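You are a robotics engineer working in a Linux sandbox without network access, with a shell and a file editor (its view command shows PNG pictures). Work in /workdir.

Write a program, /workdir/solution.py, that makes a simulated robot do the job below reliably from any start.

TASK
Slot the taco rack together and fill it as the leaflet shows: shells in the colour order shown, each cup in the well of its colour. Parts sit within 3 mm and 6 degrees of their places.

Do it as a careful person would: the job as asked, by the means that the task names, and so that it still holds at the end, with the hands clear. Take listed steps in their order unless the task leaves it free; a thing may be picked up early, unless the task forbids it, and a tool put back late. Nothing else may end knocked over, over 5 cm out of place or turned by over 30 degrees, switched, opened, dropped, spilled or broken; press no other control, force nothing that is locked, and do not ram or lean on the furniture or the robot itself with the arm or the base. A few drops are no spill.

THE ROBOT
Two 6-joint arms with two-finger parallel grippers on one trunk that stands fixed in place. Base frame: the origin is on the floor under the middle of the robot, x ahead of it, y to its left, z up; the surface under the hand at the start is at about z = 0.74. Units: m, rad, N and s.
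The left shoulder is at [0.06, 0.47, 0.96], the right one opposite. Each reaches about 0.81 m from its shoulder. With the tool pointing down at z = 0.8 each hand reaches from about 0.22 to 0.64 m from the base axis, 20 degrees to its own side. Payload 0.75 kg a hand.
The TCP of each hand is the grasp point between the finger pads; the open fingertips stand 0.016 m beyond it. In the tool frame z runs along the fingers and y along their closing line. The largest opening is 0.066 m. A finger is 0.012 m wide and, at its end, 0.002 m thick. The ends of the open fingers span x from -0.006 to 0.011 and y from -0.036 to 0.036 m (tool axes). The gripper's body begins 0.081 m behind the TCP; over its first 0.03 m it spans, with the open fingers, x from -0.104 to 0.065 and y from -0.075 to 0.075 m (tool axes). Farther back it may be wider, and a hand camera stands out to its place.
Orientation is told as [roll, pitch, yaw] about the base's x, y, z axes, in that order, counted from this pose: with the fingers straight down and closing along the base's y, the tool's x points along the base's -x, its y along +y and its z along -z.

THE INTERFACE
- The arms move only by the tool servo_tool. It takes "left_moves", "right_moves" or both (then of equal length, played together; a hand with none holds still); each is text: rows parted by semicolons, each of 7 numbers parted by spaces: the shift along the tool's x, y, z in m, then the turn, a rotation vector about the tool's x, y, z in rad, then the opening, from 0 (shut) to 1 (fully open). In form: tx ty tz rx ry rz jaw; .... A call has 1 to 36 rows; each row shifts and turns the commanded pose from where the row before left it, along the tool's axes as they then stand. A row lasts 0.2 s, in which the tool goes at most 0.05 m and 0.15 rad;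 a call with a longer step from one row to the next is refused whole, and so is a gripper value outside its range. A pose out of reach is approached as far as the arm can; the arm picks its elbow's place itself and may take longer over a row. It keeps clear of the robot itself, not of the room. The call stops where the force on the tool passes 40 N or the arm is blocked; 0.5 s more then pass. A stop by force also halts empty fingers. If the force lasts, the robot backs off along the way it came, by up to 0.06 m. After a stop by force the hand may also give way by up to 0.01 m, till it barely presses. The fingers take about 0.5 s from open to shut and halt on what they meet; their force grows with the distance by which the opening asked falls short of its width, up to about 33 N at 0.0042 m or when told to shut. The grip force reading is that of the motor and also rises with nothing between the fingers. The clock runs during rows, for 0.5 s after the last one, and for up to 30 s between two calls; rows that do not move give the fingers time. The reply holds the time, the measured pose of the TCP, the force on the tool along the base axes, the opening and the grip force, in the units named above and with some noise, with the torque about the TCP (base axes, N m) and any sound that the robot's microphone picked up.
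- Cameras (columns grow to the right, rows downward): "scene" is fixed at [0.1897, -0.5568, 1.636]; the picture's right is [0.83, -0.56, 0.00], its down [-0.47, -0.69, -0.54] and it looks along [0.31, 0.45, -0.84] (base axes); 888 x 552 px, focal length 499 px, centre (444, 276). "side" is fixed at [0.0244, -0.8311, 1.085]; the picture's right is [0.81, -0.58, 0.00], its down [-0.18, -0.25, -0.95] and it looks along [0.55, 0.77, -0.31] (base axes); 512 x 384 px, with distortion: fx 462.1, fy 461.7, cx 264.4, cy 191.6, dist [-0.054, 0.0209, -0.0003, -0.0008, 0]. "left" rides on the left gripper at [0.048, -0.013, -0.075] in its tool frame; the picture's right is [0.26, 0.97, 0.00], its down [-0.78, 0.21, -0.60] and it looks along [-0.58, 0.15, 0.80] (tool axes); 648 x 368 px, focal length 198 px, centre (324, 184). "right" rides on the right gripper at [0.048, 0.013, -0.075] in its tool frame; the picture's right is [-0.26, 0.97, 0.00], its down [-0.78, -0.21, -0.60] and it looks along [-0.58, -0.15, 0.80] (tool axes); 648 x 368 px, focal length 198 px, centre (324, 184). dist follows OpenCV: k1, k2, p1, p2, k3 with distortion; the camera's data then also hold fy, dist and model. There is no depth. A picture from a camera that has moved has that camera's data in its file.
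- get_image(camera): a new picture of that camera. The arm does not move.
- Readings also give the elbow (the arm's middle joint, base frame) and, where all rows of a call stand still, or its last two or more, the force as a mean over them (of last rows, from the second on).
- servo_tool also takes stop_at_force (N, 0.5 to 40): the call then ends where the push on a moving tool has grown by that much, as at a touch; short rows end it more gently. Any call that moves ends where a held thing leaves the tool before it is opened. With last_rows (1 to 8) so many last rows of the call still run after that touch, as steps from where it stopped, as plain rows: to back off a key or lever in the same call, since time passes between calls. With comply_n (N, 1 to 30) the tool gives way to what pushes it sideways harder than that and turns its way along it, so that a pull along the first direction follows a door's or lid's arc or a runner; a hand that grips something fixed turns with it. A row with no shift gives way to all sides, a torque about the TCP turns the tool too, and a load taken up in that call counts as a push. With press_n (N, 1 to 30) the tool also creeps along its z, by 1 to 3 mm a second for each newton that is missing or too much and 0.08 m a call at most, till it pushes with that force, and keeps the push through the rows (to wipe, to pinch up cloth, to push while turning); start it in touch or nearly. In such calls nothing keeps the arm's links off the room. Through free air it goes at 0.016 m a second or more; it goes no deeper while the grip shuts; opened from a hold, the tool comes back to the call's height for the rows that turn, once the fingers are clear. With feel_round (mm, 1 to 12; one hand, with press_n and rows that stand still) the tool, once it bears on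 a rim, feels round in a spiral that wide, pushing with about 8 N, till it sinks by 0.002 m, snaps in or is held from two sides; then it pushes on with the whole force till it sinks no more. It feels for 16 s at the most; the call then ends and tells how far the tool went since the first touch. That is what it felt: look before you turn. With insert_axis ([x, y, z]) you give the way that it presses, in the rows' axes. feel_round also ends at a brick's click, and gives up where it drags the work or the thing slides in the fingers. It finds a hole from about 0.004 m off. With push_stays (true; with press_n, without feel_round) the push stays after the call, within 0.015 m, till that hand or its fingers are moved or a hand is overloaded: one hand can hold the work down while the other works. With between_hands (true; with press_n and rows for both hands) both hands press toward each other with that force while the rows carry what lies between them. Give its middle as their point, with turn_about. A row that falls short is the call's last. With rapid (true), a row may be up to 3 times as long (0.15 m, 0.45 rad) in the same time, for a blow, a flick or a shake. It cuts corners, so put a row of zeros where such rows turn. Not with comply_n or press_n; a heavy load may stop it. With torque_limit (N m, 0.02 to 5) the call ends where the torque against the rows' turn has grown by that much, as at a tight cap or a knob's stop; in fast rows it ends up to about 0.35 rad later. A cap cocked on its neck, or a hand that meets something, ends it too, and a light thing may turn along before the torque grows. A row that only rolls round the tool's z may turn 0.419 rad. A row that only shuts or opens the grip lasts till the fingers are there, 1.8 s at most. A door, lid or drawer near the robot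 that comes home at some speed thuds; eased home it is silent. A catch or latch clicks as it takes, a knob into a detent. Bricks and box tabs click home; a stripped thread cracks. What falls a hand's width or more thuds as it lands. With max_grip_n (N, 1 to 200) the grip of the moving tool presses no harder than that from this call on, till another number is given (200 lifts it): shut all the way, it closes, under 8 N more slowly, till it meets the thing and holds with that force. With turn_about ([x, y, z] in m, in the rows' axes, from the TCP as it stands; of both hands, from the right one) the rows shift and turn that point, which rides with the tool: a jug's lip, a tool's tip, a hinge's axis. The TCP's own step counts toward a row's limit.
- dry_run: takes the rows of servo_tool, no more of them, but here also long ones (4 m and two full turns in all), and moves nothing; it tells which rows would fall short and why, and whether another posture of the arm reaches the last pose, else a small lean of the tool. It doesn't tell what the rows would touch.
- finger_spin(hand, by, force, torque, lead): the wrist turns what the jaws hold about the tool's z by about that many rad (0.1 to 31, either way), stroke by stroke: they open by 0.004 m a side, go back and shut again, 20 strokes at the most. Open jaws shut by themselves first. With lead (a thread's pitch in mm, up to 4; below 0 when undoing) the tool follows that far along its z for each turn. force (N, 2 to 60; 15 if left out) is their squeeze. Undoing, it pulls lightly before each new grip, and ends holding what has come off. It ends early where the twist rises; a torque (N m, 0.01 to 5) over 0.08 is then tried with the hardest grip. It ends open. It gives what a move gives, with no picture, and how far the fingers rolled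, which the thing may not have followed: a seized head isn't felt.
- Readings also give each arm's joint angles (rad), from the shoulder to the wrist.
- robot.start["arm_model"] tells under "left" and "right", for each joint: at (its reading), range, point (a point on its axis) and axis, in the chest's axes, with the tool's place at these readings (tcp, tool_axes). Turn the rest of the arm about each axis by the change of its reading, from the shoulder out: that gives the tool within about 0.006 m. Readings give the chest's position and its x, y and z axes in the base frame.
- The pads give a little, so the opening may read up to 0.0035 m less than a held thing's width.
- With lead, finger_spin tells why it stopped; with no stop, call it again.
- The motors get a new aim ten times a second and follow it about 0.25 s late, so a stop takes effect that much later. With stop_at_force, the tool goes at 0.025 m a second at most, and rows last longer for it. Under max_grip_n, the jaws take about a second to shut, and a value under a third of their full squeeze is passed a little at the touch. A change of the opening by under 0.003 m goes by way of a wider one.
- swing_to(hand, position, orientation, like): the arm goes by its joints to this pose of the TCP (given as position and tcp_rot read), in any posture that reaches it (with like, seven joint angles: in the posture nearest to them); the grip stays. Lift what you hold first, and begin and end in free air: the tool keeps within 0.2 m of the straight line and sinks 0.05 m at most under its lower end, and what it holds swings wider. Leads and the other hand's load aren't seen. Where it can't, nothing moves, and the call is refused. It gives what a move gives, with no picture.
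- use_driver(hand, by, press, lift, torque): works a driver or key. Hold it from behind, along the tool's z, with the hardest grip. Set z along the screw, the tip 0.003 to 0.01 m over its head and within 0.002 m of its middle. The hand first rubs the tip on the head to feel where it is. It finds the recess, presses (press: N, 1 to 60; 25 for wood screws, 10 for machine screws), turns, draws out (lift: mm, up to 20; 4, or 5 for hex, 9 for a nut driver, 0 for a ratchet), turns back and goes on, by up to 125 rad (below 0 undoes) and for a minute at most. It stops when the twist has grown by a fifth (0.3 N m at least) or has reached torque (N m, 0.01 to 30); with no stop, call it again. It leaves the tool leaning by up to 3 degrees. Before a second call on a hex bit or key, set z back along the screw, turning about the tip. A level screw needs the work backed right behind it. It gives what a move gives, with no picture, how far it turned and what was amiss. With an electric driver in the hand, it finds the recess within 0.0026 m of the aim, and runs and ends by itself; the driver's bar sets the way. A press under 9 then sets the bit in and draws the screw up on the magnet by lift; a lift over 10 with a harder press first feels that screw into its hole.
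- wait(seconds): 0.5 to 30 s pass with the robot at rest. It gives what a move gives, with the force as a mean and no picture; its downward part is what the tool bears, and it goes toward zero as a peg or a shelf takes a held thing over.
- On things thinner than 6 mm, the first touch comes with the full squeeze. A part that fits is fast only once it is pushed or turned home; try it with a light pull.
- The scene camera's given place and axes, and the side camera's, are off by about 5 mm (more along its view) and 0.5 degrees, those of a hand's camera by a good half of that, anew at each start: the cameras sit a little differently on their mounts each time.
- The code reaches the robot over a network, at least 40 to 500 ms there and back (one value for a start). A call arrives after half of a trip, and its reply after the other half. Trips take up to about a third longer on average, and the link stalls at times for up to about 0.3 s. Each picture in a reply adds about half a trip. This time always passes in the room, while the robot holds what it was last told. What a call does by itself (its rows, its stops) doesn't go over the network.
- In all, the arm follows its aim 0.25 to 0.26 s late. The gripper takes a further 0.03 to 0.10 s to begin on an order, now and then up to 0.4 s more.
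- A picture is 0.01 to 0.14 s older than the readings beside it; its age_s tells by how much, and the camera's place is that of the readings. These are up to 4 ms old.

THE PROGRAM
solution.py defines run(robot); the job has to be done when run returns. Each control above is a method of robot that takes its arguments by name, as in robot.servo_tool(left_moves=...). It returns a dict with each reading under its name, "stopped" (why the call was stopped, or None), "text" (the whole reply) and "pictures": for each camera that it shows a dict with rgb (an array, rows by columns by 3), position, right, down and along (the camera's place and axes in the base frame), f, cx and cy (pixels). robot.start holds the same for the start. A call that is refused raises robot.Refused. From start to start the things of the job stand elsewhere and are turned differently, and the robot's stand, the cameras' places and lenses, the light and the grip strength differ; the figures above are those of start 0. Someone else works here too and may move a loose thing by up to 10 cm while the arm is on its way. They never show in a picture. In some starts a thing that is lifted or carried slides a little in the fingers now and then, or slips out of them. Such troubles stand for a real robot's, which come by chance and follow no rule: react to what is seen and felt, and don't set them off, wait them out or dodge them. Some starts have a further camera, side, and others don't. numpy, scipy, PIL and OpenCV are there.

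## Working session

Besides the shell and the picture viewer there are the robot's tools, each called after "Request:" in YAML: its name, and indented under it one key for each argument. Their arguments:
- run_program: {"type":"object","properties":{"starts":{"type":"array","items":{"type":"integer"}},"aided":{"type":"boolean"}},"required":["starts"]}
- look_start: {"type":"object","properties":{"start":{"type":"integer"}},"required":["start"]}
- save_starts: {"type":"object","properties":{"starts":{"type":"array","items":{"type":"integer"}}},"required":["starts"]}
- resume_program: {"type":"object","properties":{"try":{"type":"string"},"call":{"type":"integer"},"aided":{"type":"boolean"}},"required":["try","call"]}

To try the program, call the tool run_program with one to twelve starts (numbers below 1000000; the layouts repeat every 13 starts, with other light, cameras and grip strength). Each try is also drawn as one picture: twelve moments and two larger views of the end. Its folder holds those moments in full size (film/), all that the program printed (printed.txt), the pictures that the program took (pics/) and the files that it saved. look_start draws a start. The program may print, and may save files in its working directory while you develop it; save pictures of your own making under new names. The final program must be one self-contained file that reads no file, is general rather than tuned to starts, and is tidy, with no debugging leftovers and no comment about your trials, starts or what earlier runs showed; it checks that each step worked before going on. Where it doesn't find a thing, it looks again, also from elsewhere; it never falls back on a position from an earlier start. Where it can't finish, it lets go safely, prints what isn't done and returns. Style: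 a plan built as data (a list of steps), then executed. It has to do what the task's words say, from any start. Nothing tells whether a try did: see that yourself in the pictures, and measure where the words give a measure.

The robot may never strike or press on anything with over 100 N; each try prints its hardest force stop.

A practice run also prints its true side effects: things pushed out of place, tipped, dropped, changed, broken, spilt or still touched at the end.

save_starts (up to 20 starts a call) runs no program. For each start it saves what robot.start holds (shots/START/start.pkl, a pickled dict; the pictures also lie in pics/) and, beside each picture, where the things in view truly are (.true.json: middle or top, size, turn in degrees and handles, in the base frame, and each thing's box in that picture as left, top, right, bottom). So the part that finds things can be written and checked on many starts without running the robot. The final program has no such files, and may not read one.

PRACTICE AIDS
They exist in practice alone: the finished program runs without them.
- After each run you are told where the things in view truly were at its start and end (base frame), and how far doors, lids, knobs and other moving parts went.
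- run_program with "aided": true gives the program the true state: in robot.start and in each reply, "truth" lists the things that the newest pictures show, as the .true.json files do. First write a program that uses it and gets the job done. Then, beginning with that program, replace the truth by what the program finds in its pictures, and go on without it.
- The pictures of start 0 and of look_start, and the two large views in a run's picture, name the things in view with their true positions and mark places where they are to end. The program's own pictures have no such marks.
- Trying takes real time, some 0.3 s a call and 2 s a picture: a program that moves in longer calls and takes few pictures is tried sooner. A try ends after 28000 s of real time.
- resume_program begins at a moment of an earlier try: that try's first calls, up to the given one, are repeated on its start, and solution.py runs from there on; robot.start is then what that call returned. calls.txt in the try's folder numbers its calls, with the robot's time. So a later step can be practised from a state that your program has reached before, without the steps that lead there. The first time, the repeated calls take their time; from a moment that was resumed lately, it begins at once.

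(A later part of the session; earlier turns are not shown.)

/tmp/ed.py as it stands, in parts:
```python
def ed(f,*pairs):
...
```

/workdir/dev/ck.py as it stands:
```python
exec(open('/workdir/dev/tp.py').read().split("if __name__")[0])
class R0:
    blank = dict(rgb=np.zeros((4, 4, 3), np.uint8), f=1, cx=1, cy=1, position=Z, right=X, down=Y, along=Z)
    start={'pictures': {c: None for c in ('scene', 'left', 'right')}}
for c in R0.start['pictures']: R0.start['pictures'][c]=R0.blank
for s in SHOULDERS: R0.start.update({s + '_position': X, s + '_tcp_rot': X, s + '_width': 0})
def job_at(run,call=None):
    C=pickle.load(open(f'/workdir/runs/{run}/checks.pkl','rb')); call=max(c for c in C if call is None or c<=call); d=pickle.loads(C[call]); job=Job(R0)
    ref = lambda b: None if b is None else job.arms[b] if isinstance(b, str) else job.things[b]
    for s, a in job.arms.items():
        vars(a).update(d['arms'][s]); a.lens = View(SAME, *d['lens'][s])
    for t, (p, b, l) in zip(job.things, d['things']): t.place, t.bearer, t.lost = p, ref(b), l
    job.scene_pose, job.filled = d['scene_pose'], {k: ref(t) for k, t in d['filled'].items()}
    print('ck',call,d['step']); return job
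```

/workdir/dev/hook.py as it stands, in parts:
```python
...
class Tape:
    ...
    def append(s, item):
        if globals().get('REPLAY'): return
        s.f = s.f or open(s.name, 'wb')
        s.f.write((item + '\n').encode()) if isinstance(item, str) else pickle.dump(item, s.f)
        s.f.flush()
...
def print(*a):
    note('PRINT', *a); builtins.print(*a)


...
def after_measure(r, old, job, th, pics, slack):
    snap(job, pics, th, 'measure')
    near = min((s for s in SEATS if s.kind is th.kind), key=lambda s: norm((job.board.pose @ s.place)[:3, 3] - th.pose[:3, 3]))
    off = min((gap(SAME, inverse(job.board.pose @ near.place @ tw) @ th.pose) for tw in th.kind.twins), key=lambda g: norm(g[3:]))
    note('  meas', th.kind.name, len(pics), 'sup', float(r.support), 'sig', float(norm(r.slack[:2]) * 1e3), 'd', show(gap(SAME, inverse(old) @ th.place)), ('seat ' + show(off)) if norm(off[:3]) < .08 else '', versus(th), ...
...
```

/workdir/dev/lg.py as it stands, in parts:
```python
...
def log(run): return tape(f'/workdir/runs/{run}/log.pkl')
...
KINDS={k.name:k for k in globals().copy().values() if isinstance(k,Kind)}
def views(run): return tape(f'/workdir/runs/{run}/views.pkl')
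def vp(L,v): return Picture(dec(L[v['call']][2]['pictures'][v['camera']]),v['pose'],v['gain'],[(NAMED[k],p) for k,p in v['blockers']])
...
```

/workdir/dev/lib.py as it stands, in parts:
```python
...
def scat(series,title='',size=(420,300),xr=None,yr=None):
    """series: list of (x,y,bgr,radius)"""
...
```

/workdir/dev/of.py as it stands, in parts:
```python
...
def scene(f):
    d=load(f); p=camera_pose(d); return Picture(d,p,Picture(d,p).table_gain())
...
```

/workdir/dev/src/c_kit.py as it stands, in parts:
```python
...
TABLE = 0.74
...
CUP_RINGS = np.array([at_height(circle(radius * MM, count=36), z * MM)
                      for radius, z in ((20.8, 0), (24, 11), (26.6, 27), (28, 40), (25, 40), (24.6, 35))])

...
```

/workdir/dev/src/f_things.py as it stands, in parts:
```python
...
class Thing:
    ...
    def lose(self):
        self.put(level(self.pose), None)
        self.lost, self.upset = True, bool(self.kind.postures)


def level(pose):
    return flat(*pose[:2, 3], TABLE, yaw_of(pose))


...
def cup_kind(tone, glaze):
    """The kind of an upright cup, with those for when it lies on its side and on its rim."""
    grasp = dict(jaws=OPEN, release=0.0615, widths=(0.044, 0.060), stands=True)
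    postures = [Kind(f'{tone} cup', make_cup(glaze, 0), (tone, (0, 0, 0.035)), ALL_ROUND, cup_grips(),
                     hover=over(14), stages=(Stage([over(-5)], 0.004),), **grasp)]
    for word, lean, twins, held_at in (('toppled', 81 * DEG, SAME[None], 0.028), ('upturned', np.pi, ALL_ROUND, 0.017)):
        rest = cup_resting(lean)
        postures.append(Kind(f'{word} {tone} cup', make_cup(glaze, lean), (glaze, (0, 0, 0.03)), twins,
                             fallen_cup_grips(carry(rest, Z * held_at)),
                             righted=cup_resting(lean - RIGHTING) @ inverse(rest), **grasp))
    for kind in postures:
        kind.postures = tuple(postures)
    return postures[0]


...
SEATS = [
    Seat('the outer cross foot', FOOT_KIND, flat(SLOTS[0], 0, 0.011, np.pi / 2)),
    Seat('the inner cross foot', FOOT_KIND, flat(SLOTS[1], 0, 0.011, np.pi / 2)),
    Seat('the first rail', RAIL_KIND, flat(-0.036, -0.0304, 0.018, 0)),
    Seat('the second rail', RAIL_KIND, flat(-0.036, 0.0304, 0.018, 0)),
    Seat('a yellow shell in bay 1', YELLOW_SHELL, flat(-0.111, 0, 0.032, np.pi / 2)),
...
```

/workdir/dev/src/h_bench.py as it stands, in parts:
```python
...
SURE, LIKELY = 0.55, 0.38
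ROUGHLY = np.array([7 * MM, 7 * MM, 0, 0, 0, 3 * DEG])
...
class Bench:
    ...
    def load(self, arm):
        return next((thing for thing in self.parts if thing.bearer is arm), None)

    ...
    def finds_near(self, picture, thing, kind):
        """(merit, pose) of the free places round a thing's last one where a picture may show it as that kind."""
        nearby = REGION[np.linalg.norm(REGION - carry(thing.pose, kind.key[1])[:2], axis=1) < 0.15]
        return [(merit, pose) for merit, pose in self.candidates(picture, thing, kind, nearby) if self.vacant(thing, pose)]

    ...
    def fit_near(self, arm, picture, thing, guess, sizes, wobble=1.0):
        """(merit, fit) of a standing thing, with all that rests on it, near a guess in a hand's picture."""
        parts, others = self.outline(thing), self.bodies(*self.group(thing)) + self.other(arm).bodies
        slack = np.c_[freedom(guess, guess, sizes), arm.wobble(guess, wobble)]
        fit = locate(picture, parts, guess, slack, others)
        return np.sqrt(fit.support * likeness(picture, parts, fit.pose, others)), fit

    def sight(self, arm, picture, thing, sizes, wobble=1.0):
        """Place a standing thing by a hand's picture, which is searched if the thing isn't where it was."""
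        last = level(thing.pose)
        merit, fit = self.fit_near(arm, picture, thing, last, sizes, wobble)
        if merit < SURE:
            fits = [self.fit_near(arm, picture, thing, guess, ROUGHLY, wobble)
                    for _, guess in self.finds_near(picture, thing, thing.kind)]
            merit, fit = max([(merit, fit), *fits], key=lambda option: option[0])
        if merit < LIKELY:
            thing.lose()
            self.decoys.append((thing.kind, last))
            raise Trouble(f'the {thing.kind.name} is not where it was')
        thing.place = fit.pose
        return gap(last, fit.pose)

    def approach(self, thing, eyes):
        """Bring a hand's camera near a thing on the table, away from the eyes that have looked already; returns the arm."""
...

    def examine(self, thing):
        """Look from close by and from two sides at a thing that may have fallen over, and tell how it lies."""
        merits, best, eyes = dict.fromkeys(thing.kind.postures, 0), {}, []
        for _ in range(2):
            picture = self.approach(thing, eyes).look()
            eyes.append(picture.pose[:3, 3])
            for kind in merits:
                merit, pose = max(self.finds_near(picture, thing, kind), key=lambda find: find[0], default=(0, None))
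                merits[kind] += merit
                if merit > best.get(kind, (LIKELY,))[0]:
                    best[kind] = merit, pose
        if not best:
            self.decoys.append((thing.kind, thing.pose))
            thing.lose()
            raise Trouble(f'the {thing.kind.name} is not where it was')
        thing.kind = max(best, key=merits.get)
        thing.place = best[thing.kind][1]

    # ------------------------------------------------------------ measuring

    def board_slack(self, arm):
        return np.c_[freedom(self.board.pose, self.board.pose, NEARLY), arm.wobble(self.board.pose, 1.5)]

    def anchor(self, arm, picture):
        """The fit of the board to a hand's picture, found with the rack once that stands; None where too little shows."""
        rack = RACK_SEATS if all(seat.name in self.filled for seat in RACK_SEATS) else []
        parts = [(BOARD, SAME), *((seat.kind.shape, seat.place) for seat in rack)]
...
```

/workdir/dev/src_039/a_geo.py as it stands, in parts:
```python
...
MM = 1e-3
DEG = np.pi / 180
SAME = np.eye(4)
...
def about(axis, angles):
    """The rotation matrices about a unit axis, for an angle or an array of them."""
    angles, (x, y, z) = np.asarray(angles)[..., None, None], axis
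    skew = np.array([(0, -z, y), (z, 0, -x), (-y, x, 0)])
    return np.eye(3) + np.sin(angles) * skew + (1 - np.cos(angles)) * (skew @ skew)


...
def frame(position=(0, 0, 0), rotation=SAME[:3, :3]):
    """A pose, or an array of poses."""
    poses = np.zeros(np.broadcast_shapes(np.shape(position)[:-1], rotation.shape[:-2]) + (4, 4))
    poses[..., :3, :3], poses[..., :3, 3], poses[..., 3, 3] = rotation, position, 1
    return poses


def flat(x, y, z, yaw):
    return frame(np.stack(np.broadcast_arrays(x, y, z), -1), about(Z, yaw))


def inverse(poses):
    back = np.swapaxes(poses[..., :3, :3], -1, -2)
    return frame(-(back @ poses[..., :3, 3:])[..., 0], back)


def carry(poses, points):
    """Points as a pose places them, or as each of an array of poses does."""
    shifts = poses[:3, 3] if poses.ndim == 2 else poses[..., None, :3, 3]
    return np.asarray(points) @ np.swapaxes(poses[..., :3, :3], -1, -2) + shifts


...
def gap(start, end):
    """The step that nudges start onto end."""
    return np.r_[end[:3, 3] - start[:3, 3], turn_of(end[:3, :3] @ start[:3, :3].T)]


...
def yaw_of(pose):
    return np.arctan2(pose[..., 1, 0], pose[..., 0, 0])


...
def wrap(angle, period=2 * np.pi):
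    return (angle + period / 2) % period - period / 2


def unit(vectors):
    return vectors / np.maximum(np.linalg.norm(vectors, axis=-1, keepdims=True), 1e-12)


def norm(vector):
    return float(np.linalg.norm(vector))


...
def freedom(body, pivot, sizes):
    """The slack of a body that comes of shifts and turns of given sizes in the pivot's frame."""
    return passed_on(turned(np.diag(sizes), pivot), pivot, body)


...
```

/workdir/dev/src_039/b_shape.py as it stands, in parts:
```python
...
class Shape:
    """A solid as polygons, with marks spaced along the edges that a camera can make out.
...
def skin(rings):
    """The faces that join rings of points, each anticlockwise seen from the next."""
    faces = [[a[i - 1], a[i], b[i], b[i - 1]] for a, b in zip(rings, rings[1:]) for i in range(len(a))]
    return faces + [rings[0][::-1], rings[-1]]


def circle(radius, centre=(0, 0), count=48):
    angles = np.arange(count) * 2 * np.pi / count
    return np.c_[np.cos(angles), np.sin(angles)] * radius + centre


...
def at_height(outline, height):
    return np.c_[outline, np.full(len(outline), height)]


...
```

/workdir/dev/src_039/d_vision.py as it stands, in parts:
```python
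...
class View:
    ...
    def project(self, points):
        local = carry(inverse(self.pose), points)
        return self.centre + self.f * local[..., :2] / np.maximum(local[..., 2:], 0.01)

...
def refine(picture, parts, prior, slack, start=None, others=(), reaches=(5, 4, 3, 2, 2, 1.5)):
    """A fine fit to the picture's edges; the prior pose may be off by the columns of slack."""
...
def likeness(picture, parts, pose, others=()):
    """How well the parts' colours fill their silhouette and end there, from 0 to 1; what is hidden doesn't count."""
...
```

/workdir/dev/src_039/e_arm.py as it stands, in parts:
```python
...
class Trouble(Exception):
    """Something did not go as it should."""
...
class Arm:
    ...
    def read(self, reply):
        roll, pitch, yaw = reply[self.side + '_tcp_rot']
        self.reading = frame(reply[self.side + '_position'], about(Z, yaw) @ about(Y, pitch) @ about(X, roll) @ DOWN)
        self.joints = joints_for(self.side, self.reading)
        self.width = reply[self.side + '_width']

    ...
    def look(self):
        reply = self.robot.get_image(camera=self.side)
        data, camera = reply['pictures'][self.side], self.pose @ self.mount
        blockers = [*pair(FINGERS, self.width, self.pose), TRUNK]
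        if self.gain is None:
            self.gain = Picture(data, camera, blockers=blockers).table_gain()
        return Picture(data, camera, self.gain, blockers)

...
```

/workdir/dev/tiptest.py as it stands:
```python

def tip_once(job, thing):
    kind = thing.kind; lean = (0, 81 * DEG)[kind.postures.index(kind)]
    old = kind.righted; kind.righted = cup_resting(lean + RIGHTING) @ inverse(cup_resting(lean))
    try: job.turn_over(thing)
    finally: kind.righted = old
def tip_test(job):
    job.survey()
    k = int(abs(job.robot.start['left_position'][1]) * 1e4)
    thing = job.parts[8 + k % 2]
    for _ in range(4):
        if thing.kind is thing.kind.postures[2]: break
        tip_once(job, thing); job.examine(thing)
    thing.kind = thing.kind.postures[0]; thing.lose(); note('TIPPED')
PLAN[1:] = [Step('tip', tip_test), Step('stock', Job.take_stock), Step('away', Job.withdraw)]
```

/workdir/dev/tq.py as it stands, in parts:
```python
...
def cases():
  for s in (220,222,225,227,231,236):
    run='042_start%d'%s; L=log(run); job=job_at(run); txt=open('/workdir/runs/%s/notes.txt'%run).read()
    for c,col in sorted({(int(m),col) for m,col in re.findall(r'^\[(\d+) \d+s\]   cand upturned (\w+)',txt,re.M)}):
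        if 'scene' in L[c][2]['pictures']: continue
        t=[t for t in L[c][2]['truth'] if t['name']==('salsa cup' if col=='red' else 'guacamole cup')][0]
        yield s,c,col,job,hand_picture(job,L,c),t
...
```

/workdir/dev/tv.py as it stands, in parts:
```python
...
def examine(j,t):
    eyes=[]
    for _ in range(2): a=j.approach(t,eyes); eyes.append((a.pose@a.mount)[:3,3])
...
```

View /workdir/dev/v/a.png

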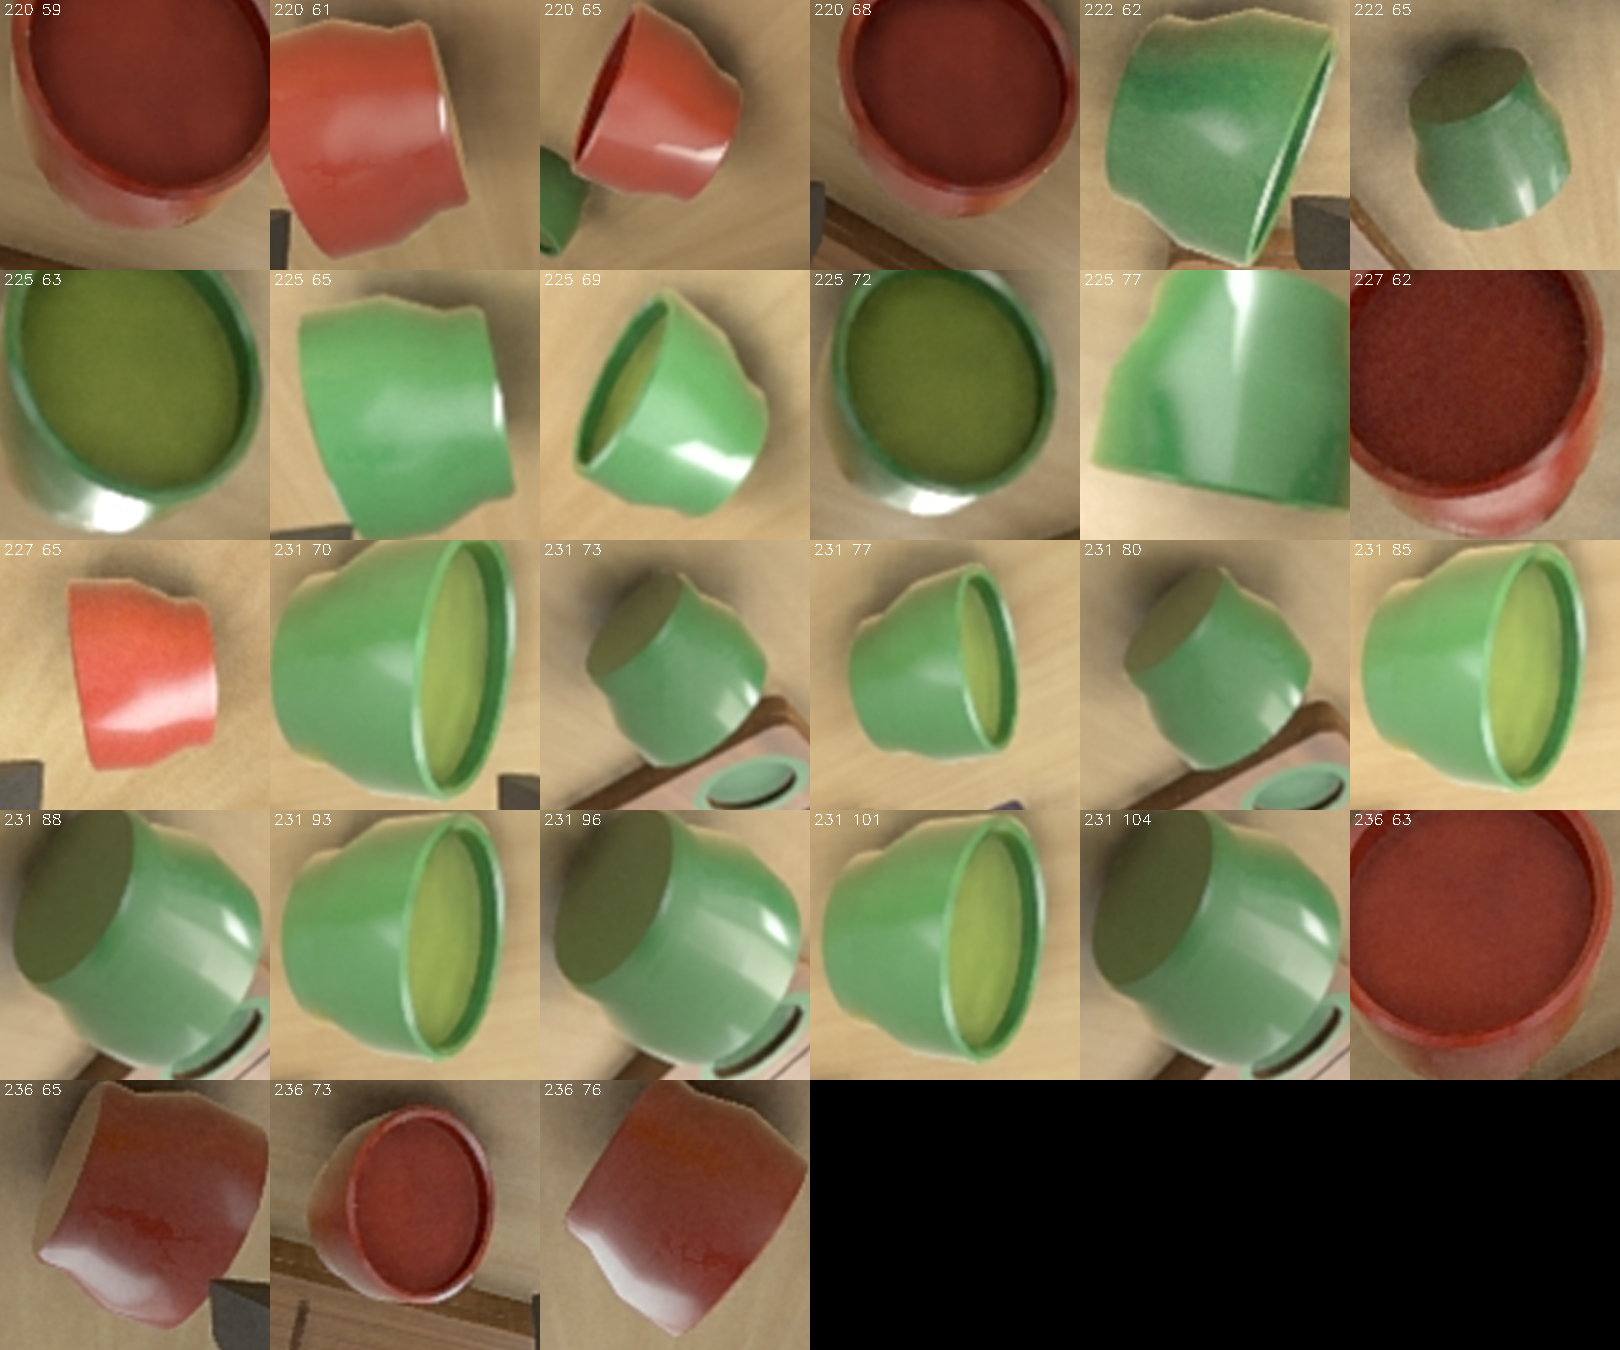

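```bash
cd /workdir/dev; export OMP_NUM_THREADS=1 OPENBLAS_NUM_THREADS=1; cat > tr.py <<'EOF'
exec(open('/workdir/dev/tq.py').read().split("if __name__")[0])
use={(220,61),(220,65),(222,62),(225,65),(225,69),(227,65),(231,70),(231,77),(231,85),(231,93),(236,73),(225,63),(220,59),(225,77)}
V=[]
for s,c,col,job,p,t in cases():
    if (s,c) not in use: continue
    tone=p.tone('salsa' if col=='red' else 'green'); u=p.project(np.array([t['centre']]))[0]
    n,lab=cv2.connectedComponents((tone>.5).astype(np.uint8)); 
    k=np.bincount(lab[int(u[1])-12:int(u[1])+12,int(u[0])-12:int(u[0])+12].ravel())[1:].argmax()+1
    big=cv2.resize(tone*cv2.dilate((lab==k).astype(np.uint8),np.ones((3,3))),None,fx=4,fy=4,interpolation=cv2.INTER_LINEAR)
    con=max(cv2.findContours((big>.5).astype(np.uint8),cv2.RETR_EXTERNAL,cv2.CHAIN_APPROX_NONE)[0],key=len)[:,0][::8]
    px=(con+.5)/4; rays=unit(np.c_[(px-p.centre)/p.f,np.ones(len(px))]@p.pose[:3,:3].T)
    V.append((s,c,p,np.array(t['centre']),rays,px))
def dist(prof,v,q):
    s,c,p,cen,rays,px=v
    pose=frame(cen+q[:3]*MM,about(Z,q[3]*DEG)@about(Y,q[4]*DEG))@frame(Z*-.02); inv=inverse(pose)
    eye=carry(inv,p.pose[:3,3]); d=rays@inv[:3,:3].T; t0=-((eye-Z*.02)*d).sum(1)
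    P=(eye+d[:,None]*(t0[:,None]+np.linspace(-.036,.036,145))[...,None])/MM
    r0,r1,z1,r2,z2,r3=prof; z=P[...,2]; r=np.hypot(P[...,0],P[...,1])
    a=r-np.interp(z,[0,z1,z2,40],[r0,r1,r2,r3]); b=np.maximum(-z,z-40)
    return (np.minimum(np.maximum(a,b),0)+np.hypot(np.maximum(a,0),np.maximum(b,0))).min(1)
prof=np.array([21.5,22.5,9,26.8,25,28]); Q=[]
for v in V:
    fs=[least_squares(lambda q:np.r_[dist(prof,v,q),q[:3]/(6,6,2),(q[4]-72.5)/.5],[0,0,0,y,72.5],loss='soft_l1',f_scale=.5,diff_step=None,max_nfev=15) for y in range(0,360,45)]
    f=min(fs,key=lambda f:f.cost); Q.append(f.x); print(v[0],v[1],f.x.round(1),'%.2f'%np.median(abs(f.fun)))
for it in range(6):
    def res(x): return np.concatenate([np.r_[dist(x[:6],v,x[6+5*i:11+5*i]),x[6+5*i:9+5*i]/(6,6,1),(x[10+5*i]-72.5)/.5] for i,v in enumerate(V)]+[[(x[5]-28)/.05]])
    f=least_squares(res,np.r_[prof,np.ravel(Q)],loss='soft_l1',f_scale=.5,max_nfev=4); prof=f.x[:6]; Q=f.x[6:].reshape(-1,5); print(prof,np.median(abs(f.fun)),flush=True)
    if it==1: break
pickle.dump({(v[0],v[1]):q for v,q in zip(V,Q)},open('tr.pkl','wb'))
for v,q in zip(V,Q): print(v[0],v[1],q.round(1),np.percentile(abs(dist(prof,v,q)),[50,90]))
EOF
time python tr.py
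```

```text
ck 61 stock
ck 38 tip
ck 65 stock
ck 37 tip
ck 99 stock
ck 76 away
220 59 [ -6.3  -1.2  -1.7 181.2  72.2] 0.20
220 61 [-10.   -2.8  -1.8 180.7  72.1] 0.23
220 65 [ -7.8  -4.5  -2.8 180.1  72.4] 0.36
222 62 [ 6.1 -0.7 -4.8 93.5 70.5] 0.36
225 63 [-6.8 -6.5 -3.9 41.6 74.6] 0.94
225 65 [  2.9  -6.8  -1.2 181.2  74.4] 0.29
225 69 [  3.   -6.4  -0.9 181.4  72.4] 0.70
225 77 [  2.3  -4.5  -4.1 179.4  70.8] 0.63
227 65 [  2.8  -1.4  -0.9 208.9  72.5] 0.58
231 70 [ 1.9 -4.7 -2.9 90.7 71.1] 0.30
231 77 [ 3.2 -4.8 -4.  90.3 71. ] 0.31
231 85 [ 1.8 -4.7 -2.5 89.5 72. ] 0.30
231 93 [ 1.8 -5.  -2.8 89.1 71.7] 0.28
236 73 [  5.9   5.2  -2.6 208.5  75. ] 0.71
[   23.42  -358.12 -1214.71    25.44    20.02    27.39] 0.2560596679042533
[   26.93  -534.82 -1531.17    25.25    18.78    27.32] 0.23973306568385055
220 59 [ -8.3  -1.6   1.1 181.1  72.5] [0.19 0.72]
220 61 [ -8.3   0.2   1.2 179.3  70.9] [0.22 1.2 ]
220 65 [ -8.2  -0.   -0.  181.4  72.6] [0.16 0.92]
222 62 [ 2.6 -0.7 -1.2 92.3 71.8] [0.17 0.6 ]
225 63 [-7.7 -7.1 -1.6 43.5 75.3] [0.55 2.63]
225 65 [  4.2  -4.1   1.5 180.4  73.3] [0.31 0.9 ]
225 69 [  2.6  -4.3   1.5 182.8  72.5] [0.27 8.26]
225 77 [  2.4  -4.2  -1.  179.5  72.5] [0.19 3.43]
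227 65 [  2.3   0.1   0.3 209.   72.3] [ 0.39 10.38]
231 70 [-0.5 -3.9 -0.1 89.9 71.7] [0.18 0.48]
231 77 [-0.2 -3.9 -0.6 89.9 71.9] [0.2 0.5]
231 85 [-0.3 -3.8  0.  89.3 72.2] [0.17 0.62]
231 93 [-0.5 -4.  -0.  89.1 72.2] [0.21 0.57]
236 73 [  1.1   5.   -0.5 211.1  71.6] [0.66 2.29]
real	0m21.308s
user	0m21.034s
sys	0m0.383s
```

```bash
cd /workdir/dev; export OMP_NUM_THREADS=1 OPENBLAS_NUM_THREADS=1; cat > tr2.py <<'EOF'
exec(open('/workdir/dev/tr.py').read().split("prof=np.array")[0])
Q=pickle.load(open('tr.pkl','rb')); S=[]; cols=[(255,0,0),(0,160,0),(0,0,255),(200,0,200),(0,150,150),(0,0,0)]
for v in V:
    if (v[0],v[1]) not in ((220,61),(222,62),(225,65),(231,70),(231,93),(227,65)): continue
    s,c,p,cen,rays,px=v; q=Q[s,c]
    pose=frame(cen+q[:3]*MM,about(Z,q[3]*DEG)@about(Y,q[4]*DEG))@frame(Z*-.02); inv=inverse(pose)
    eye=carry(inv,p.pose[:3,3]); d=rays@inv[:3,:3].T; t0=-((eye-Z*.02)*d).sum(1)
    P=(eye+d[:,None]*(t0[:,None]+np.linspace(-.036,.036,721))[...,None])/MM
    r=np.hypot(P[...,0],P[...,1]); k=(r-.17*P[...,2]).argmin(1); i=np.arange(len(k))
    S.append((P[i,k,2],r[i,k],cols[len(S)],2))
cv2.imwrite('v/a.png',scat(S,size=(900,600),xr=(-4,44),yr=(18,30)))
EOF
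python tr2.py >/dev/null
```

```text
(no output)
```

View /workdir/dev/v/a.png

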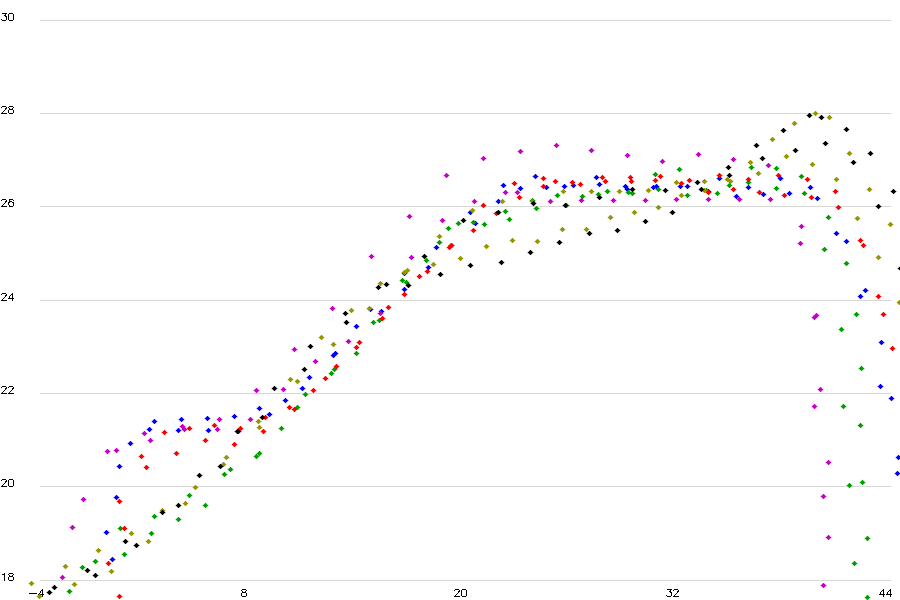

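```bash
cd /workdir/dev; export OMP_NUM_THREADS=1 OPENBLAS_NUM_THREADS=1; cat > tr3.py <<'EOF'
exec(open('/workdir/dev/tr.py').read().split("prof=np.array")[0])
Q0=pickle.load(open('tr.pkl','rb')); V=[v for v in V if (v[0],v[1]) in ((220,61),(222,62),(225,65),(231,70),(231,93),(231,77),(220,59),(220,65))]
p0=np.array([21.3,21.3,9,26.5,23,27.5])
def res(x): return np.concatenate([np.r_[dist(x[:6],v,x[6+5*i:11+5*i]),x[6+5*i:9+5*i]/(6,6,1),(x[10+5*i]-72.5)/.5] for i,v in enumerate(V)]+[(x[:6]-p0)/2])
f=least_squares(res,np.r_[p0,np.ravel([Q0[v[0],v[1]] for v in V])],loss='cauchy',f_scale=.4,max_nfev=15); print(f.x[:6],np.median(abs(f.fun))); print(f.x[6:].reshape(-1,5))
EOF
python tr3.py | tail -9; python - <<'EOF'
import json,glob
for t in json.load(open(sorted(glob.glob('/workdir/shots/*/pics/*scene.true.json'))[0])):
    if 'cup' in str(t): print(t)
EOF
```

```text
[20.49 20.3   6.05 25.64 20.36 27.04] 0.19944545486618992
[[ -9.27  -1.76   1.93 181.29  72.44]
 [ -8.12   0.66   1.74 179.63  70.51]
 [ -7.97   0.47   0.22 180.87  72.45]
 [  2.79  -0.81  -1.46  92.56  71.44]
 [  4.27  -3.31   2.4  179.01  72.49]
 [ -0.76  -3.85   0.13  89.87  71.19]
 [ -0.98  -3.77  -0.08  89.41  71.33]
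 [ -1.05  -3.73   0.43  89.14  72.13]]
```

```bash
cd /workdir/dev; export OMP_NUM_THREADS=1 OPENBLAS_NUM_THREADS=1; cat ed.py; python - <<'EOF'
exec(open('ed.py').read())
ed('c', """                      for radius, z in ((20.8, 0), (24, 11), (26.6, 27), (28, 40), (25, 40), (24.6, 35))])""",
 """                      for radius, z in ((20.9, 0), (20.9, 6), (26.2, 20), (27.9, 40), (25, 40), (24.6, 35))])""")
ed('f', "('toppled', 81 * DEG,", "('toppled', 73 * DEG,")
EOF
cat > tu.py <<'EOF'
exec(open('/workdir/dev/tq.py').read().split("if __name__")[0])
TY={220:181,222:92.5,225:180,227:209,231:90,236:211}
for s,c,col,job,p,t in cases():
    th=job.parts[8 if col=='red' else 9]; th.kind=th.kind.postures[0]; th.place,th.bearer,th.lost=flat(*t['centre'][:2],TABLE,0),None,False
    t0=time.time(); F=[max(job.finds_near(p,th,k),key=lambda f:f[0],default=(0,None)) for k in th.kind.postures]
    m,pose=max(F,key=lambda f:f[0]); arm=job.arms['left' if norm(job.arms['left'].pose[:3,3]-p.pose[:3,3])<.12 else 'right']; R=[]
    for k in th.kind.postures:
        th.kind=k
        r=[job.fit_near(arm,p,th,flat(*pose[:2,3],TABLE,y),ROUGHLY*(1,1,0,0,0,2)) for y in np.arange(0,2*np.pi/len(k.twins)-1e-6,20*DEG)]
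        R.append(max(r,key=lambda o:o[0]))
    print(s,c,np.round([f[0] for f in F],2),np.round([r[0] for r in R],2),'yaw err %.0f'%wrap(yaw_of(R[1][1].pose)/DEG-TY[s],360),'%.1fs'%(time.time()-t0),flush=True)
EOF
python tu.py | grep -v ^ck
```

```text
def ed(f,*pairs):
    p='/workdir/dev/'+(f if '/' in f or f.endswith('.py') else 'src/'+{'a':'a_geo','b':'b_shape','c':'c_kit','d':'d_vision','e':'e_arm','f':'f_things','g':'g_plan','h':'h_bench','i':'i_job'}[f]+'.py')
    s=open(p).read()
    for a,b in zip(pairs[::2],pairs[1::2]):
        if isinstance(a,tuple):
            assert s.count(a[0])==1,(f,a[0],s.count(a[0])); i=s.index(a[0]); j=s.index(a[1],i+1) if a[1] else len(s); s=s[:i]+b+s[j:]
        else:
            assert s.count(a)==1,(f,a,s.count(a)); s=s.replace(a,b)
    open(p,'w').write(s)
220 59 [0.45 0.52 0.71] [0.42 0.81 0.7 ] yaw err -0 7.0s
220 61 [0.43 0.73 0.49] [0.45 0.74 0.53] yaw err 4 5.7s
220 65 [0.42 0.67 0.63] [0.43 0.84 0.57] yaw err 2 6.0s
220 68 [0.51 0.6  0.69] [0.54 0.79 0.73] yaw err 0 6.5s
222 62 [0.46 0.72 0.62] [0.5  0.7  0.51] yaw err -8 6.3s
222 65 [0.5  0.6  0.51] [0.49 0.58 0.45] yaw err 1 5.7s
225 63 [0.4  0.4  0.48] [0.41 0.61 0.51] yaw err -0 7.0s
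225 65 [0.36 0.87 0.49] [0.39 0.86 0.49] yaw err 1 6.0s
225 69 [0.38 0.55 0.55] [0.4  0.82 0.49] yaw err 1 5.9s
225 72 [0.38 0.49 0.52] [0.41 0.63 0.49] yaw err -0 6.7s
225 77 [0.38 0.74 0.47] [0.38 0.75 0.5 ] yaw err 0 7.1s
227 62 [0.57 0.61 0.69] [0.58 0.8  0.69] yaw err 3 8.2s
227 65 [0.43 0.86 0.48] [0.45 0.86 0.47] yaw err 4 5.4s
231 70 [0.37 0.82 0.5 ] [0.41 0.82 0.51] yaw err -0 6.9s
231 73 [0.43 0.54 0.48] [0.47 0.66 0.51] yaw err -5 5.8s
231 77 [0.44 0.85 0.57] [0.5  0.86 0.56] yaw err -2 6.1s
231 80 [0.42 0.55 0.45] [0.42 0.68 0.51] yaw err 4 5.4s
231 85 [0.39 0.83 0.49] [0.44 0.85 0.53] yaw err 0 7.3s
231 88 [0.41 0.49 0.48] [0.37 0.57 0.24] yaw err 5 7.0s
231 93 [0.43 0.85 0.54] [0.41 0.84 0.44] yaw err 0 7.6s
231 96 [0.37 0.5  0.5 ] [0.41 0.57 0.42] yaw err -68 7.0s
231 101 [0.42 0.82 0.54] [0.42 0.84 0.53] yaw err 0 6.6s
231 104 [0.37 0.49 0.49] [0.39 0.55 0.42] yaw err 169 6.8s
236 63 [0.63 0.58 0.7 ] [0.53 0.78 0.72] yaw err -62 7.2s
236 65 [0.47 0.56 0.58] [0.56 0.61 0.57] yaw err -150 6.0s
236 73 [0.74 0.65 0.7 ] [0.74 0.79 0.66] yaw err -63 5.9s
236 76 [0.49 0.74 0.48] [0.45 0.75 0.43] yaw err -61 4.3s
```

```bash
cd /workdir/dev; export OMP_NUM_THREADS=1 OPENBLAS_NUM_THREADS=1; cat > uq.py <<'EOF'
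exec(open('/workdir/dev/ck.py').read()); exec(open('/workdir/dev/lg.py').read().split('\n',1)[1])
OLD=np.array([at_height(circle(radius * MM, count=36), z * MM) for radius, z in ((20.8, 0), (24, 11), (26.6, 27), (28, 40), (25, 40), (24.6, 35))])
old={'red cup':Shape(skin(list(OLD)),'salsa'),'green cup':Shape(skin(list(OLD)),'green')}
t0=time.time(); D=[]
for f in sorted(glob.glob('/workdir/runs/0[34][0-9]*/views.pkl'))[::-1]:
    if time.time()-t0>50: break
    run=f.split('/')[-2]
    if run.startswith('042'): continue
    try: V=views(run); L=log(run)
    except Exception as e: continue
    for v in V:
        n,p=v['things'][v['thing']]
        if n not in old: continue
        pic=vp(L,v); B=[(KINDS[m].shape,q) for i,(m,q) in enumerate(v['things']) if i!=v['thing']]
        sl=freedom(p,p,[3*MM]*3+[DEG]*3); r=[]
        for sh in (old[n],KINDS[n].shape):
            f=refine(pic,[(sh,SAME)],p,sl,None,B); r+=[f.support,likeness(pic,[(sh,SAME)],f.pose,B),*(gap(p,f.pose)[:3]*1e3)]
        D.append([v['tag']=='sight']+r)
D=np.array(D)
for k in (1,0):
    E=D[D[:,0]==k]; print(len(E),E.mean(0),np.percentile(E[:,[1,6]],[2,10],axis=0),np.percentile(np.linalg.norm(E[:,3:5]-E[:,8:10],axis=1),[50,95]))
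EOF
python uq.py
```

```text
84 [ 1.    0.75  0.7  -0.09 -0.   -0.03  0.71  0.7  -0.17 -0.1   0.25] [[0.62 0.52]
 [0.65 0.6 ]] [0.19 0.66]
328 [ 0.    0.71  0.64 -0.06 -0.02  0.18  0.71  0.64 -0.11 -0.05  0.25] [[0.29 0.25]
 [0.53 0.52]] [0.21 0.87]
```

```bash
cd /workdir/dev; export OMP_NUM_THREADS=1 OPENBLAS_NUM_THREADS=1; cat > uq2.py <<'EOF'
exec(open('/workdir/dev/ck.py').read()); exec(open('/workdir/dev/lg.py').read().split('\n',1)[1])
P=[((20.8, 0), (24, 11), (26.6, 27), (28, 40)),
((20.9, 0), (20.9, 6), (26.2, 20), (27.9, 40)),
((20.9, 0), (26.2, 20), (27.9, 40)),
((20.9, 0), (26.0, 20), (28, 40)),
((20.9, 0), (21.5, 6), (25.6, 20), (28, 40)),
((20.5, 0), (20.5, 6), (25.6, 20), (27.5, 40)),
((20.5, 0), (25.6, 20), (27.5, 40)),
((21.5, 0), (21.5, 6), (26.6, 20), (28, 40)),
]
S=[{n:Shape(skin([at_height(circle(r*MM,count=36),z*MM) for r,z in (*p,(25,40),(24.6,35))]),t) for n,t in (('red cup','salsa'),('green cup','green'))} for p in P]
t0=time.time(); D=[]
for f in sorted(glob.glob('/workdir/runs/0[34][0-9]*/views.pkl'))[::-1]:
    if time.time()-t0>45: break
    run=f.split('/')[-2]
    if run.startswith('042'): continue
    try: V=views(run); L=log(run)
    except Exception as e: continue
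    for v in V:
        n,p=v['things'][v['thing']]
        if n not in S[0] or v['tag']!='sight': continue
        pic=vp(L,v); B=[(KINDS[m].shape,q) for i,(m,q) in enumerate(v['things']) if i!=v['thing']]
        sl=freedom(p,p,[3*MM]*3+[DEG]*3); r=[]
        for sh in S:
            f=refine(pic,[(sh[n],SAME)],p,sl,None,B); r.append([f.support,f.count,likeness(pic,[(sh[n],SAME)],f.pose,B)])
        D.append(r)
D=np.array(D); print(len(D)); print(np.c_[D.mean(0),np.percentile(D[...,0],[2,10],axis=0).T])
EOF
python uq2.py
```

```text
116
[[ 0.75 88.04  0.7   0.59  0.65]
 [ 0.71 89.92  0.7   0.48  0.59]
 [ 0.74 86.97  0.69  0.52  0.62]
 [ 0.75 88.29  0.7   0.58  0.64]
 [ 0.73 89.87  0.7   0.59  0.63]
 [ 0.68 85.35  0.7   0.44  0.52]
 [ 0.71 82.08  0.7   0.47  0.56]
 [ 0.69 89.41  0.69  0.5   0.58]]
```

```bash
cd /workdir/dev; export OMP_NUM_THREADS=1 OPENBLAS_NUM_THREADS=1; python - <<'EOF'
exec(open('ed.py').read())
ed('c', "((20.9, 0), (20.9, 6), (26.2, 20), (27.9, 40), (25, 40), (24.6, 35))", "((20.9, 0), (21.5, 6), (25.6, 20), (28, 40), (25, 40), (24.6, 35))")
ed('h', ("    def examine(self, thing):", "    # ------------------------------------------------------------ measuring"), '''    def examine(self, thing):
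        """Look from close by and from two sides at a thing that may have fallen over, and tell how it lies."""
        kinds, eyes, seen = thing.kind.postures, [], {}
        for _ in range(2):
            arm = self.approach(thing, eyes)
            picture = arm.look()
            eyes.append(picture.pose[:3, 3])
            finds = [find for kind in kinds for find in self.finds_near(picture, thing, kind) if find[0] > LIKELY]
            if finds:
                thing.place = strongest(finds)[1]
                for thing.kind in kinds:
                    for yaw in np.arange(0, 360 / len(thing.kind.twins), 20) * DEG:
                        guess = flat(*thing.pose[:3, 3], yaw)
                        merit, fit = self.fit_near(arm, picture, thing, guess, ROUGHLY * (1, 1, 0, 0, 0, 2))
                        seen.setdefault((thing.kind, yaw), []).append((merit, fit.pose))
        if not seen:
            self.decoys.append((thing.kind, thing.pose))
            thing.lose()
            raise Trouble(f'the {thing.kind.name} is not where it was')
        _, thing.kind, finds = strongest((sum(find[0] for find in finds), kind, finds) for (kind, _), finds in seen.items())
        thing.place = level(strongest(finds)[1])

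''',
"merit, fit = max([(merit, fit), *fits], key=lambda option: option[0])", "merit, fit = strongest([(merit, fit), *fits])")
ed('hook.py', "s for s in SEATS if s.kind is th.kind), key=lambda s: norm((job.board.pose @ s.place)[:3, 3] - th.pose[:3, 3]))\n    off = min(", "s for s in SEATS if s.kind is (th.kind.postures or [th.kind])[0]), key=lambda s: norm((job.board.pose @ s.place)[:3, 3] - th.pose[:3, 3]))\n    off = min(")
ed('tiptest.py', "81 * DEG", "73 * DEG")
EOF
grep -n -A3 "def cheapest" src/*.py; grep -n "seat_for\|\.kind is " src/*.py; sed -n 95,255p src/g_plan.py
```

```text
src/a_geo.py:131:def cheapest(options):
src/a_geo.py-132-    """Of tuples that begin with a cost, the cheapest."""
src/a_geo.py-133-    return min(options, key=lambda option: option[0])
src/a_geo.py-134-
src/f_things.py:219:def seat_for(thing):
src/f_things.py:220:    return next(seat for seat in SEATS if seat.kind is thing.kind)
src/g_plan.py:121:        for thing in (thing for thing in things if thing.kind is kind):
src/h_bench.py:187:            thing = next((thing for thing in sought if thing.lost and thing.kind is kind), None)
src/h_bench.py:200:                for thing in [thing for thing in sought if thing.kind is kind and merits.get(thing, 0) < SURE][:1]:
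src/i_job.py:25:                if thing.kind is seat.kind and thing.bearer is self.board and norm(gap(thing.place, seat.place)[:2]) < 0.03]
src/i_job.py:163:        for end in (board @ seat_for(thing).place, None):
src/i_job.py:285:            things = self.left_in(seat) or [thing for thing in self.spare_parts() if thing.kind is kind]
    """How far the nearer arm must stretch to take a thing with the fingers tilted most."""
    tools = pose @ kind.twins @ kind.grips.tool[-1]
    return min(np.linalg.norm(wrist_of(side, tools), axis=-1).min() for side in SHOULDERS)


def best_tug(thing, bodies):
    """(cost, side, tug) of the tug that best brings a shell toward where it can be taken."""
    kind, pose, options = thing.kind, thing.pose, []
    for side, tug in itertools.product(SHOULDERS, SHELL_TUGS):
        after = pose @ tug.after
        cost = tug.cost + awkwardness(side, pose @ tug.way, tug.jaws, bodies).max() / 2
        if np.isfinite(cost):
            gain = remoteness(kind, pose) - remoteness(kind, after)
            cost += min(handiness(thing, after, bodies), 50 - gain / 0.002 if gain > 0.003 else np.inf)
            cost += crowding(clearance(carry(after, kind.points), bodies[len(FURNITURE):]), 3 * MM, 0.025)
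        options.append((cost, side, tug))
    return cheapest(options)


def building_effort(stations, seats, things, bodies=()):
    """The cost of filling the seats with the board at each station; the worse of two like parts counts."""
    total = np.zeros(len(stations))
    for seat in seats:
        able, kind, costs = np.isfinite(total), seat.kind, []
        rack = [(other.kind.shape, inverse(seat.place) @ other.place) for other in SEATS[:SEATS.index(seat)]]
        setting = {side: leaving(side, kind, stations[able] @ seat.place, bodies, rack) for side in SHOULDERS}
        for thing in (thing for thing in things if thing.kind is kind):
            nearer = min(SHOULDERS, key=lambda side: norm(thing.pose[:3, 3] - SHOULDERS[side]))
            fetching = {side: taking(side, kind, thing.pose).min(0) for side in SHOULDERS}
            if kind.stands:
                by_stopover = min(handiness(thing, thing.pose), 20) + PARKING_COST + 2 + kind.grips.cost
                fetching = {side: np.minimum(fetching[side], by_stopover + PARKING_COST * (side != nearer))
                            for side in SHOULDERS}
            costs.append(np.min([(fetching[side] + setting[side]).min(-1) for side in SHOULDERS], 0))
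        total[able] += np.max(costs, 0)
    return total


def room_round_board(poses, points):
    """How far the points stay from the board's outline, for each pose of the board."""
    views, points = inverse(poses).reshape(-1, 4, 4), np.c_[points, np.ones(len(points))].T
    rooms = np.zeros(len(views))
    for batch in batches(np.arange(len(views)), 300):
        rooms[batch] = np.maximum(*(abs(views[batch, axis] @ points) - BOARD_SIZE[axis] / 2 for axis in (0, 1))).min(1)
    return rooms.reshape(poses.shape[:-2])


def board_ways(start, stations):
    """Curved ways of the board to stations, and their costs: short ones on which it trails its wells are best."""
    handle, rng = X * WELLS['red'][0], np.random.default_rng(0)
    first, last = carry(start, handle), carry(stations, [handle])
    bend = (first + last) / 2 + rng.normal(0, 0.06, last.shape) * (1, 1, 0)
    t = np.linspace(0, 1, HAUL_STEPS + 1)[:, None]
    points = (1 - t) ** 2 * first + 2 * t * (1 - t) * bend + t ** 2 * last
    yaws = yaw_of(start) + wrap(yaw_of(stations) - yaw_of(start))[:, None] * t.T ** rng.uniform(1, 2, (len(stations), 1))
    ways = frame(points, about(Z, yaws)) @ frame(-handle)
    skids = (inverse(ways[:, :-1]) @ ways[:, 1:])[..., 1, 3] - 0.06 * np.diff(yaws)
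    return ways, 12 * np.linalg.norm(np.diff(points, axis=1), axis=2).sum(1) + 20 * abs(skids).sum(1) + np.ptp(yaws, axis=1)


def pinching(boards, riders, bodies=()):
    """The cost of pinching the board at poses, for each arm and pinch; riders are bodies in the board's frame."""
    pinches, jaws, own = map(np.array, zip(*BOARD_PINCHES))
    own = own + nearness(STANDING @ pinches, jaws.max(), [(shape, STANDING @ place) for shape, place in riders])
    return np.array([awkwardness(side, boards @ pinches[:, None], jaws.max(), bodies) for side in SHOULDERS]) + own[:, None]


def first_pull(way, bodies, riders, loose):
    """(cost, side, pinch, steps, things that hinder it) of the first of the pulls that take the board along a way."""
    costs, tools = pinching(way, riders, bodies), way @ np.array([pinch[0] for pinch in BOARD_PINCHES])[:, None]
    able, hindrance = np.isfinite(costs).any(0), np.zeros((len(loose), *tools.shape[:2]))
    for row, thing in zip(hindrance, loose):
        row[able] = np.minimum(nearness(tools[able], OPEN, [thing.body]), 2 * PARKING_COST)
    costs += hindrance.sum(0)
    rest = np.zeros(len(way))
    for start in range(len(way) - 2, -1, -1):
        pulls = np.maximum.accumulate(costs[..., start:], axis=2)[..., 1:] / 2 + REGRIP_COST + rest[start + 1:]
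        rest[start], (side, pinch, last) = pulls.min(), np.unravel_index(pulls.argmin(), pulls.shape)
    hinder = hindrance[:, pinch, :last + 2].max(1) > PARKING_COST
    return rest[0], list(SHOULDERS)[side], BOARD_PINCHES[pinch], last + 1, list(itertools.compress(loose, hinder))


def best_stations(start, barriers, bodies, seats, later, parts, built):
    """The board's pose and the most promising others, with the cost of filling the seats there.

    To that comes what the later seats cost more than they need to, or else another haul with the built bodies aboard.
    """
    spots = np.vstack([grid((0.26, 0.49), (-0.23, 0.24), 0.025), start[:2, 3] + grid((-0.03, 0.04), (-0.03, 0.04), 0.03)])
    stations = flat(*spots.T[..., None], TABLE, yaw_of(start) + np.arange(-170, 171, 10) * DEG).reshape(-1, 4, 4)
    for points in barriers:
        stations = stations[room_round_board(stations, points) > 0.02]
    stations = np.concatenate([start[None], stations])
    efforts, afterward = building_effort(stations, seats, parts), building_effort(stations, later, parts)
    able = np.isfinite(efforts)
    afterward -= min(afterward.min(), 1000)
    afterward[able] = np.minimum(afterward[able], HAUL_COST + np.minimum(pinching(stations[able], built).min((0, 1)), 100))
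    ways = 10 * np.linalg.norm(stations[:, :3, 3] - start[:3, 3], axis=1) + 2 * abs(wrap(yaw_of(stations) - yaw_of(start)))
    chosen = [0] + [index for index in np.argsort(efforts + afterward + ways) if ways[index] > 0.2][:300]
    return stations[chosen], building_effort(stations[chosen], seats, parts, bodies) + afterward[chosen]


def plan_haul(board, seats, later, parts, things, worth):
    """The best way to slide the board to where the seats can be filled; None if that would not save a cost of worth."""
    loose = [thing for thing in parts if thing.bearer is None and thing.kind.stands]
    fixed = [thing for thing in things
             if thing not in loose and thing.root is not board and not isinstance(thing.bearer, Arm)]
    riders = [(thing.kind.shape, thing.place) for thing in things if thing.bearer is board]
    bodies = FURNITURE + [thing.body for thing in fixed]
    barriers = [points[points[:, 2] < TABLE + 0.06] for points in (carry(thing.pose, thing.kind.points) for thing in fixed)]
    barriers.append(at_height(grid((TABLE_FRONT, TABLE_FRONT + MM), (-0.5, 0.5), 0.01), TABLE))
    start = level(board.pose)
    built = riders + [(seat.kind.shape, seat.place) for seat in seats]
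    stations, efforts = best_stations(start, barriers, bodies, seats, later, parts, built)
    chosen = np.tile(np.arange(1, len(stations)), 10)
    ways, costs = board_ways(start, stations[chosen])
    costs += efforts[chosen]
    for points in barriers:
        rooms = room_round_board(ways, points)
        costs += crowding(rooms - np.minimum(rooms[:, :1] - 0.025, 0), 0.012, 0.025).max(1)
    swept = np.zeros((len(loose), len(ways)), bool)
    for row, thing in zip(swept, loose):
        rooms = room_round_board(ways, carry(thing.pose, thing.kind.points))
        row[:] = rooms.min(1) < np.minimum(rooms[:, 0] - 3 * MM, 0.02)
    costs += PARKING_COST * swept.sum(0)
    best, to_beat = None, efforts[0] - worth
    for index in np.argsort(costs)[:150]:
        if costs[index] + REGRIP_COST >= to_beat:
            break
        staying = list(itertools.compress(loose, ~swept[:, index]))
        cost, side, pinch, steps, hinder = first_pull(ways[index], bodies, riders, staying)
        if costs[index] + cost < to_beat:
            to_beat = costs[index] + cost
            best = Haul(to_beat, ways[index], side, pinch, steps, hinder + list(itertools.compress(loose, swept[:, index])))
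    return best


def viewpoints(arm, target, distances, twists, elevations=(22, 32, 45, 60), sights=(12,)):
    """Tool poses from which the hand's camera sees a point, at the sight's angle over the line of the fingers."""
    away = target - SHOULDERS[arm.side]
    return np.array([pointing(target, np.arctan2(away[1], away[0]) + swing * DEG, (90 - elevation - sight) * DEG)
                     @ frame(rotation=about(Z, twist * DEG))
                     @ frame(-arm.mount[:3, 3] - distance * about(Y, -sight * DEG) @ Z)
                     for swing, elevation, distance, twist, sight
                     in itertools.product(range(-60, 61, 20), elevations, distances, twists, sights)])


def hand_points(width):
    return np.vstack([finger_points(width), PALM_POINTS])


def clear_way(side, start, end, points, bodies, routes, margin=0.022):
    """The lowest way between two tool poses that keeps the points, which ride with the tool, clear; or None."""
    for height, router in itertools.product(np.arange(min(start[2, 3], end[2, 3]), TABLE + 0.36, 0.02), routes):
        ends = [within_reach(side, raised(pose, height - pose[2, 3])) if height > pose[2, 3] else pose
                for pose in (start, end)]
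        middle = router(side, *ends)
        way = line(start, ends[0], 0.03) + middle + line(ends[1], end, 0.025)
        if (np.isfinite(strain(side, np.array(way), spare=1)).all() and smooth(side, way)
                and clearance(carry(np.array([ends[0]] + middle), points), bodies).min() > margin):
            return way
    return None
```

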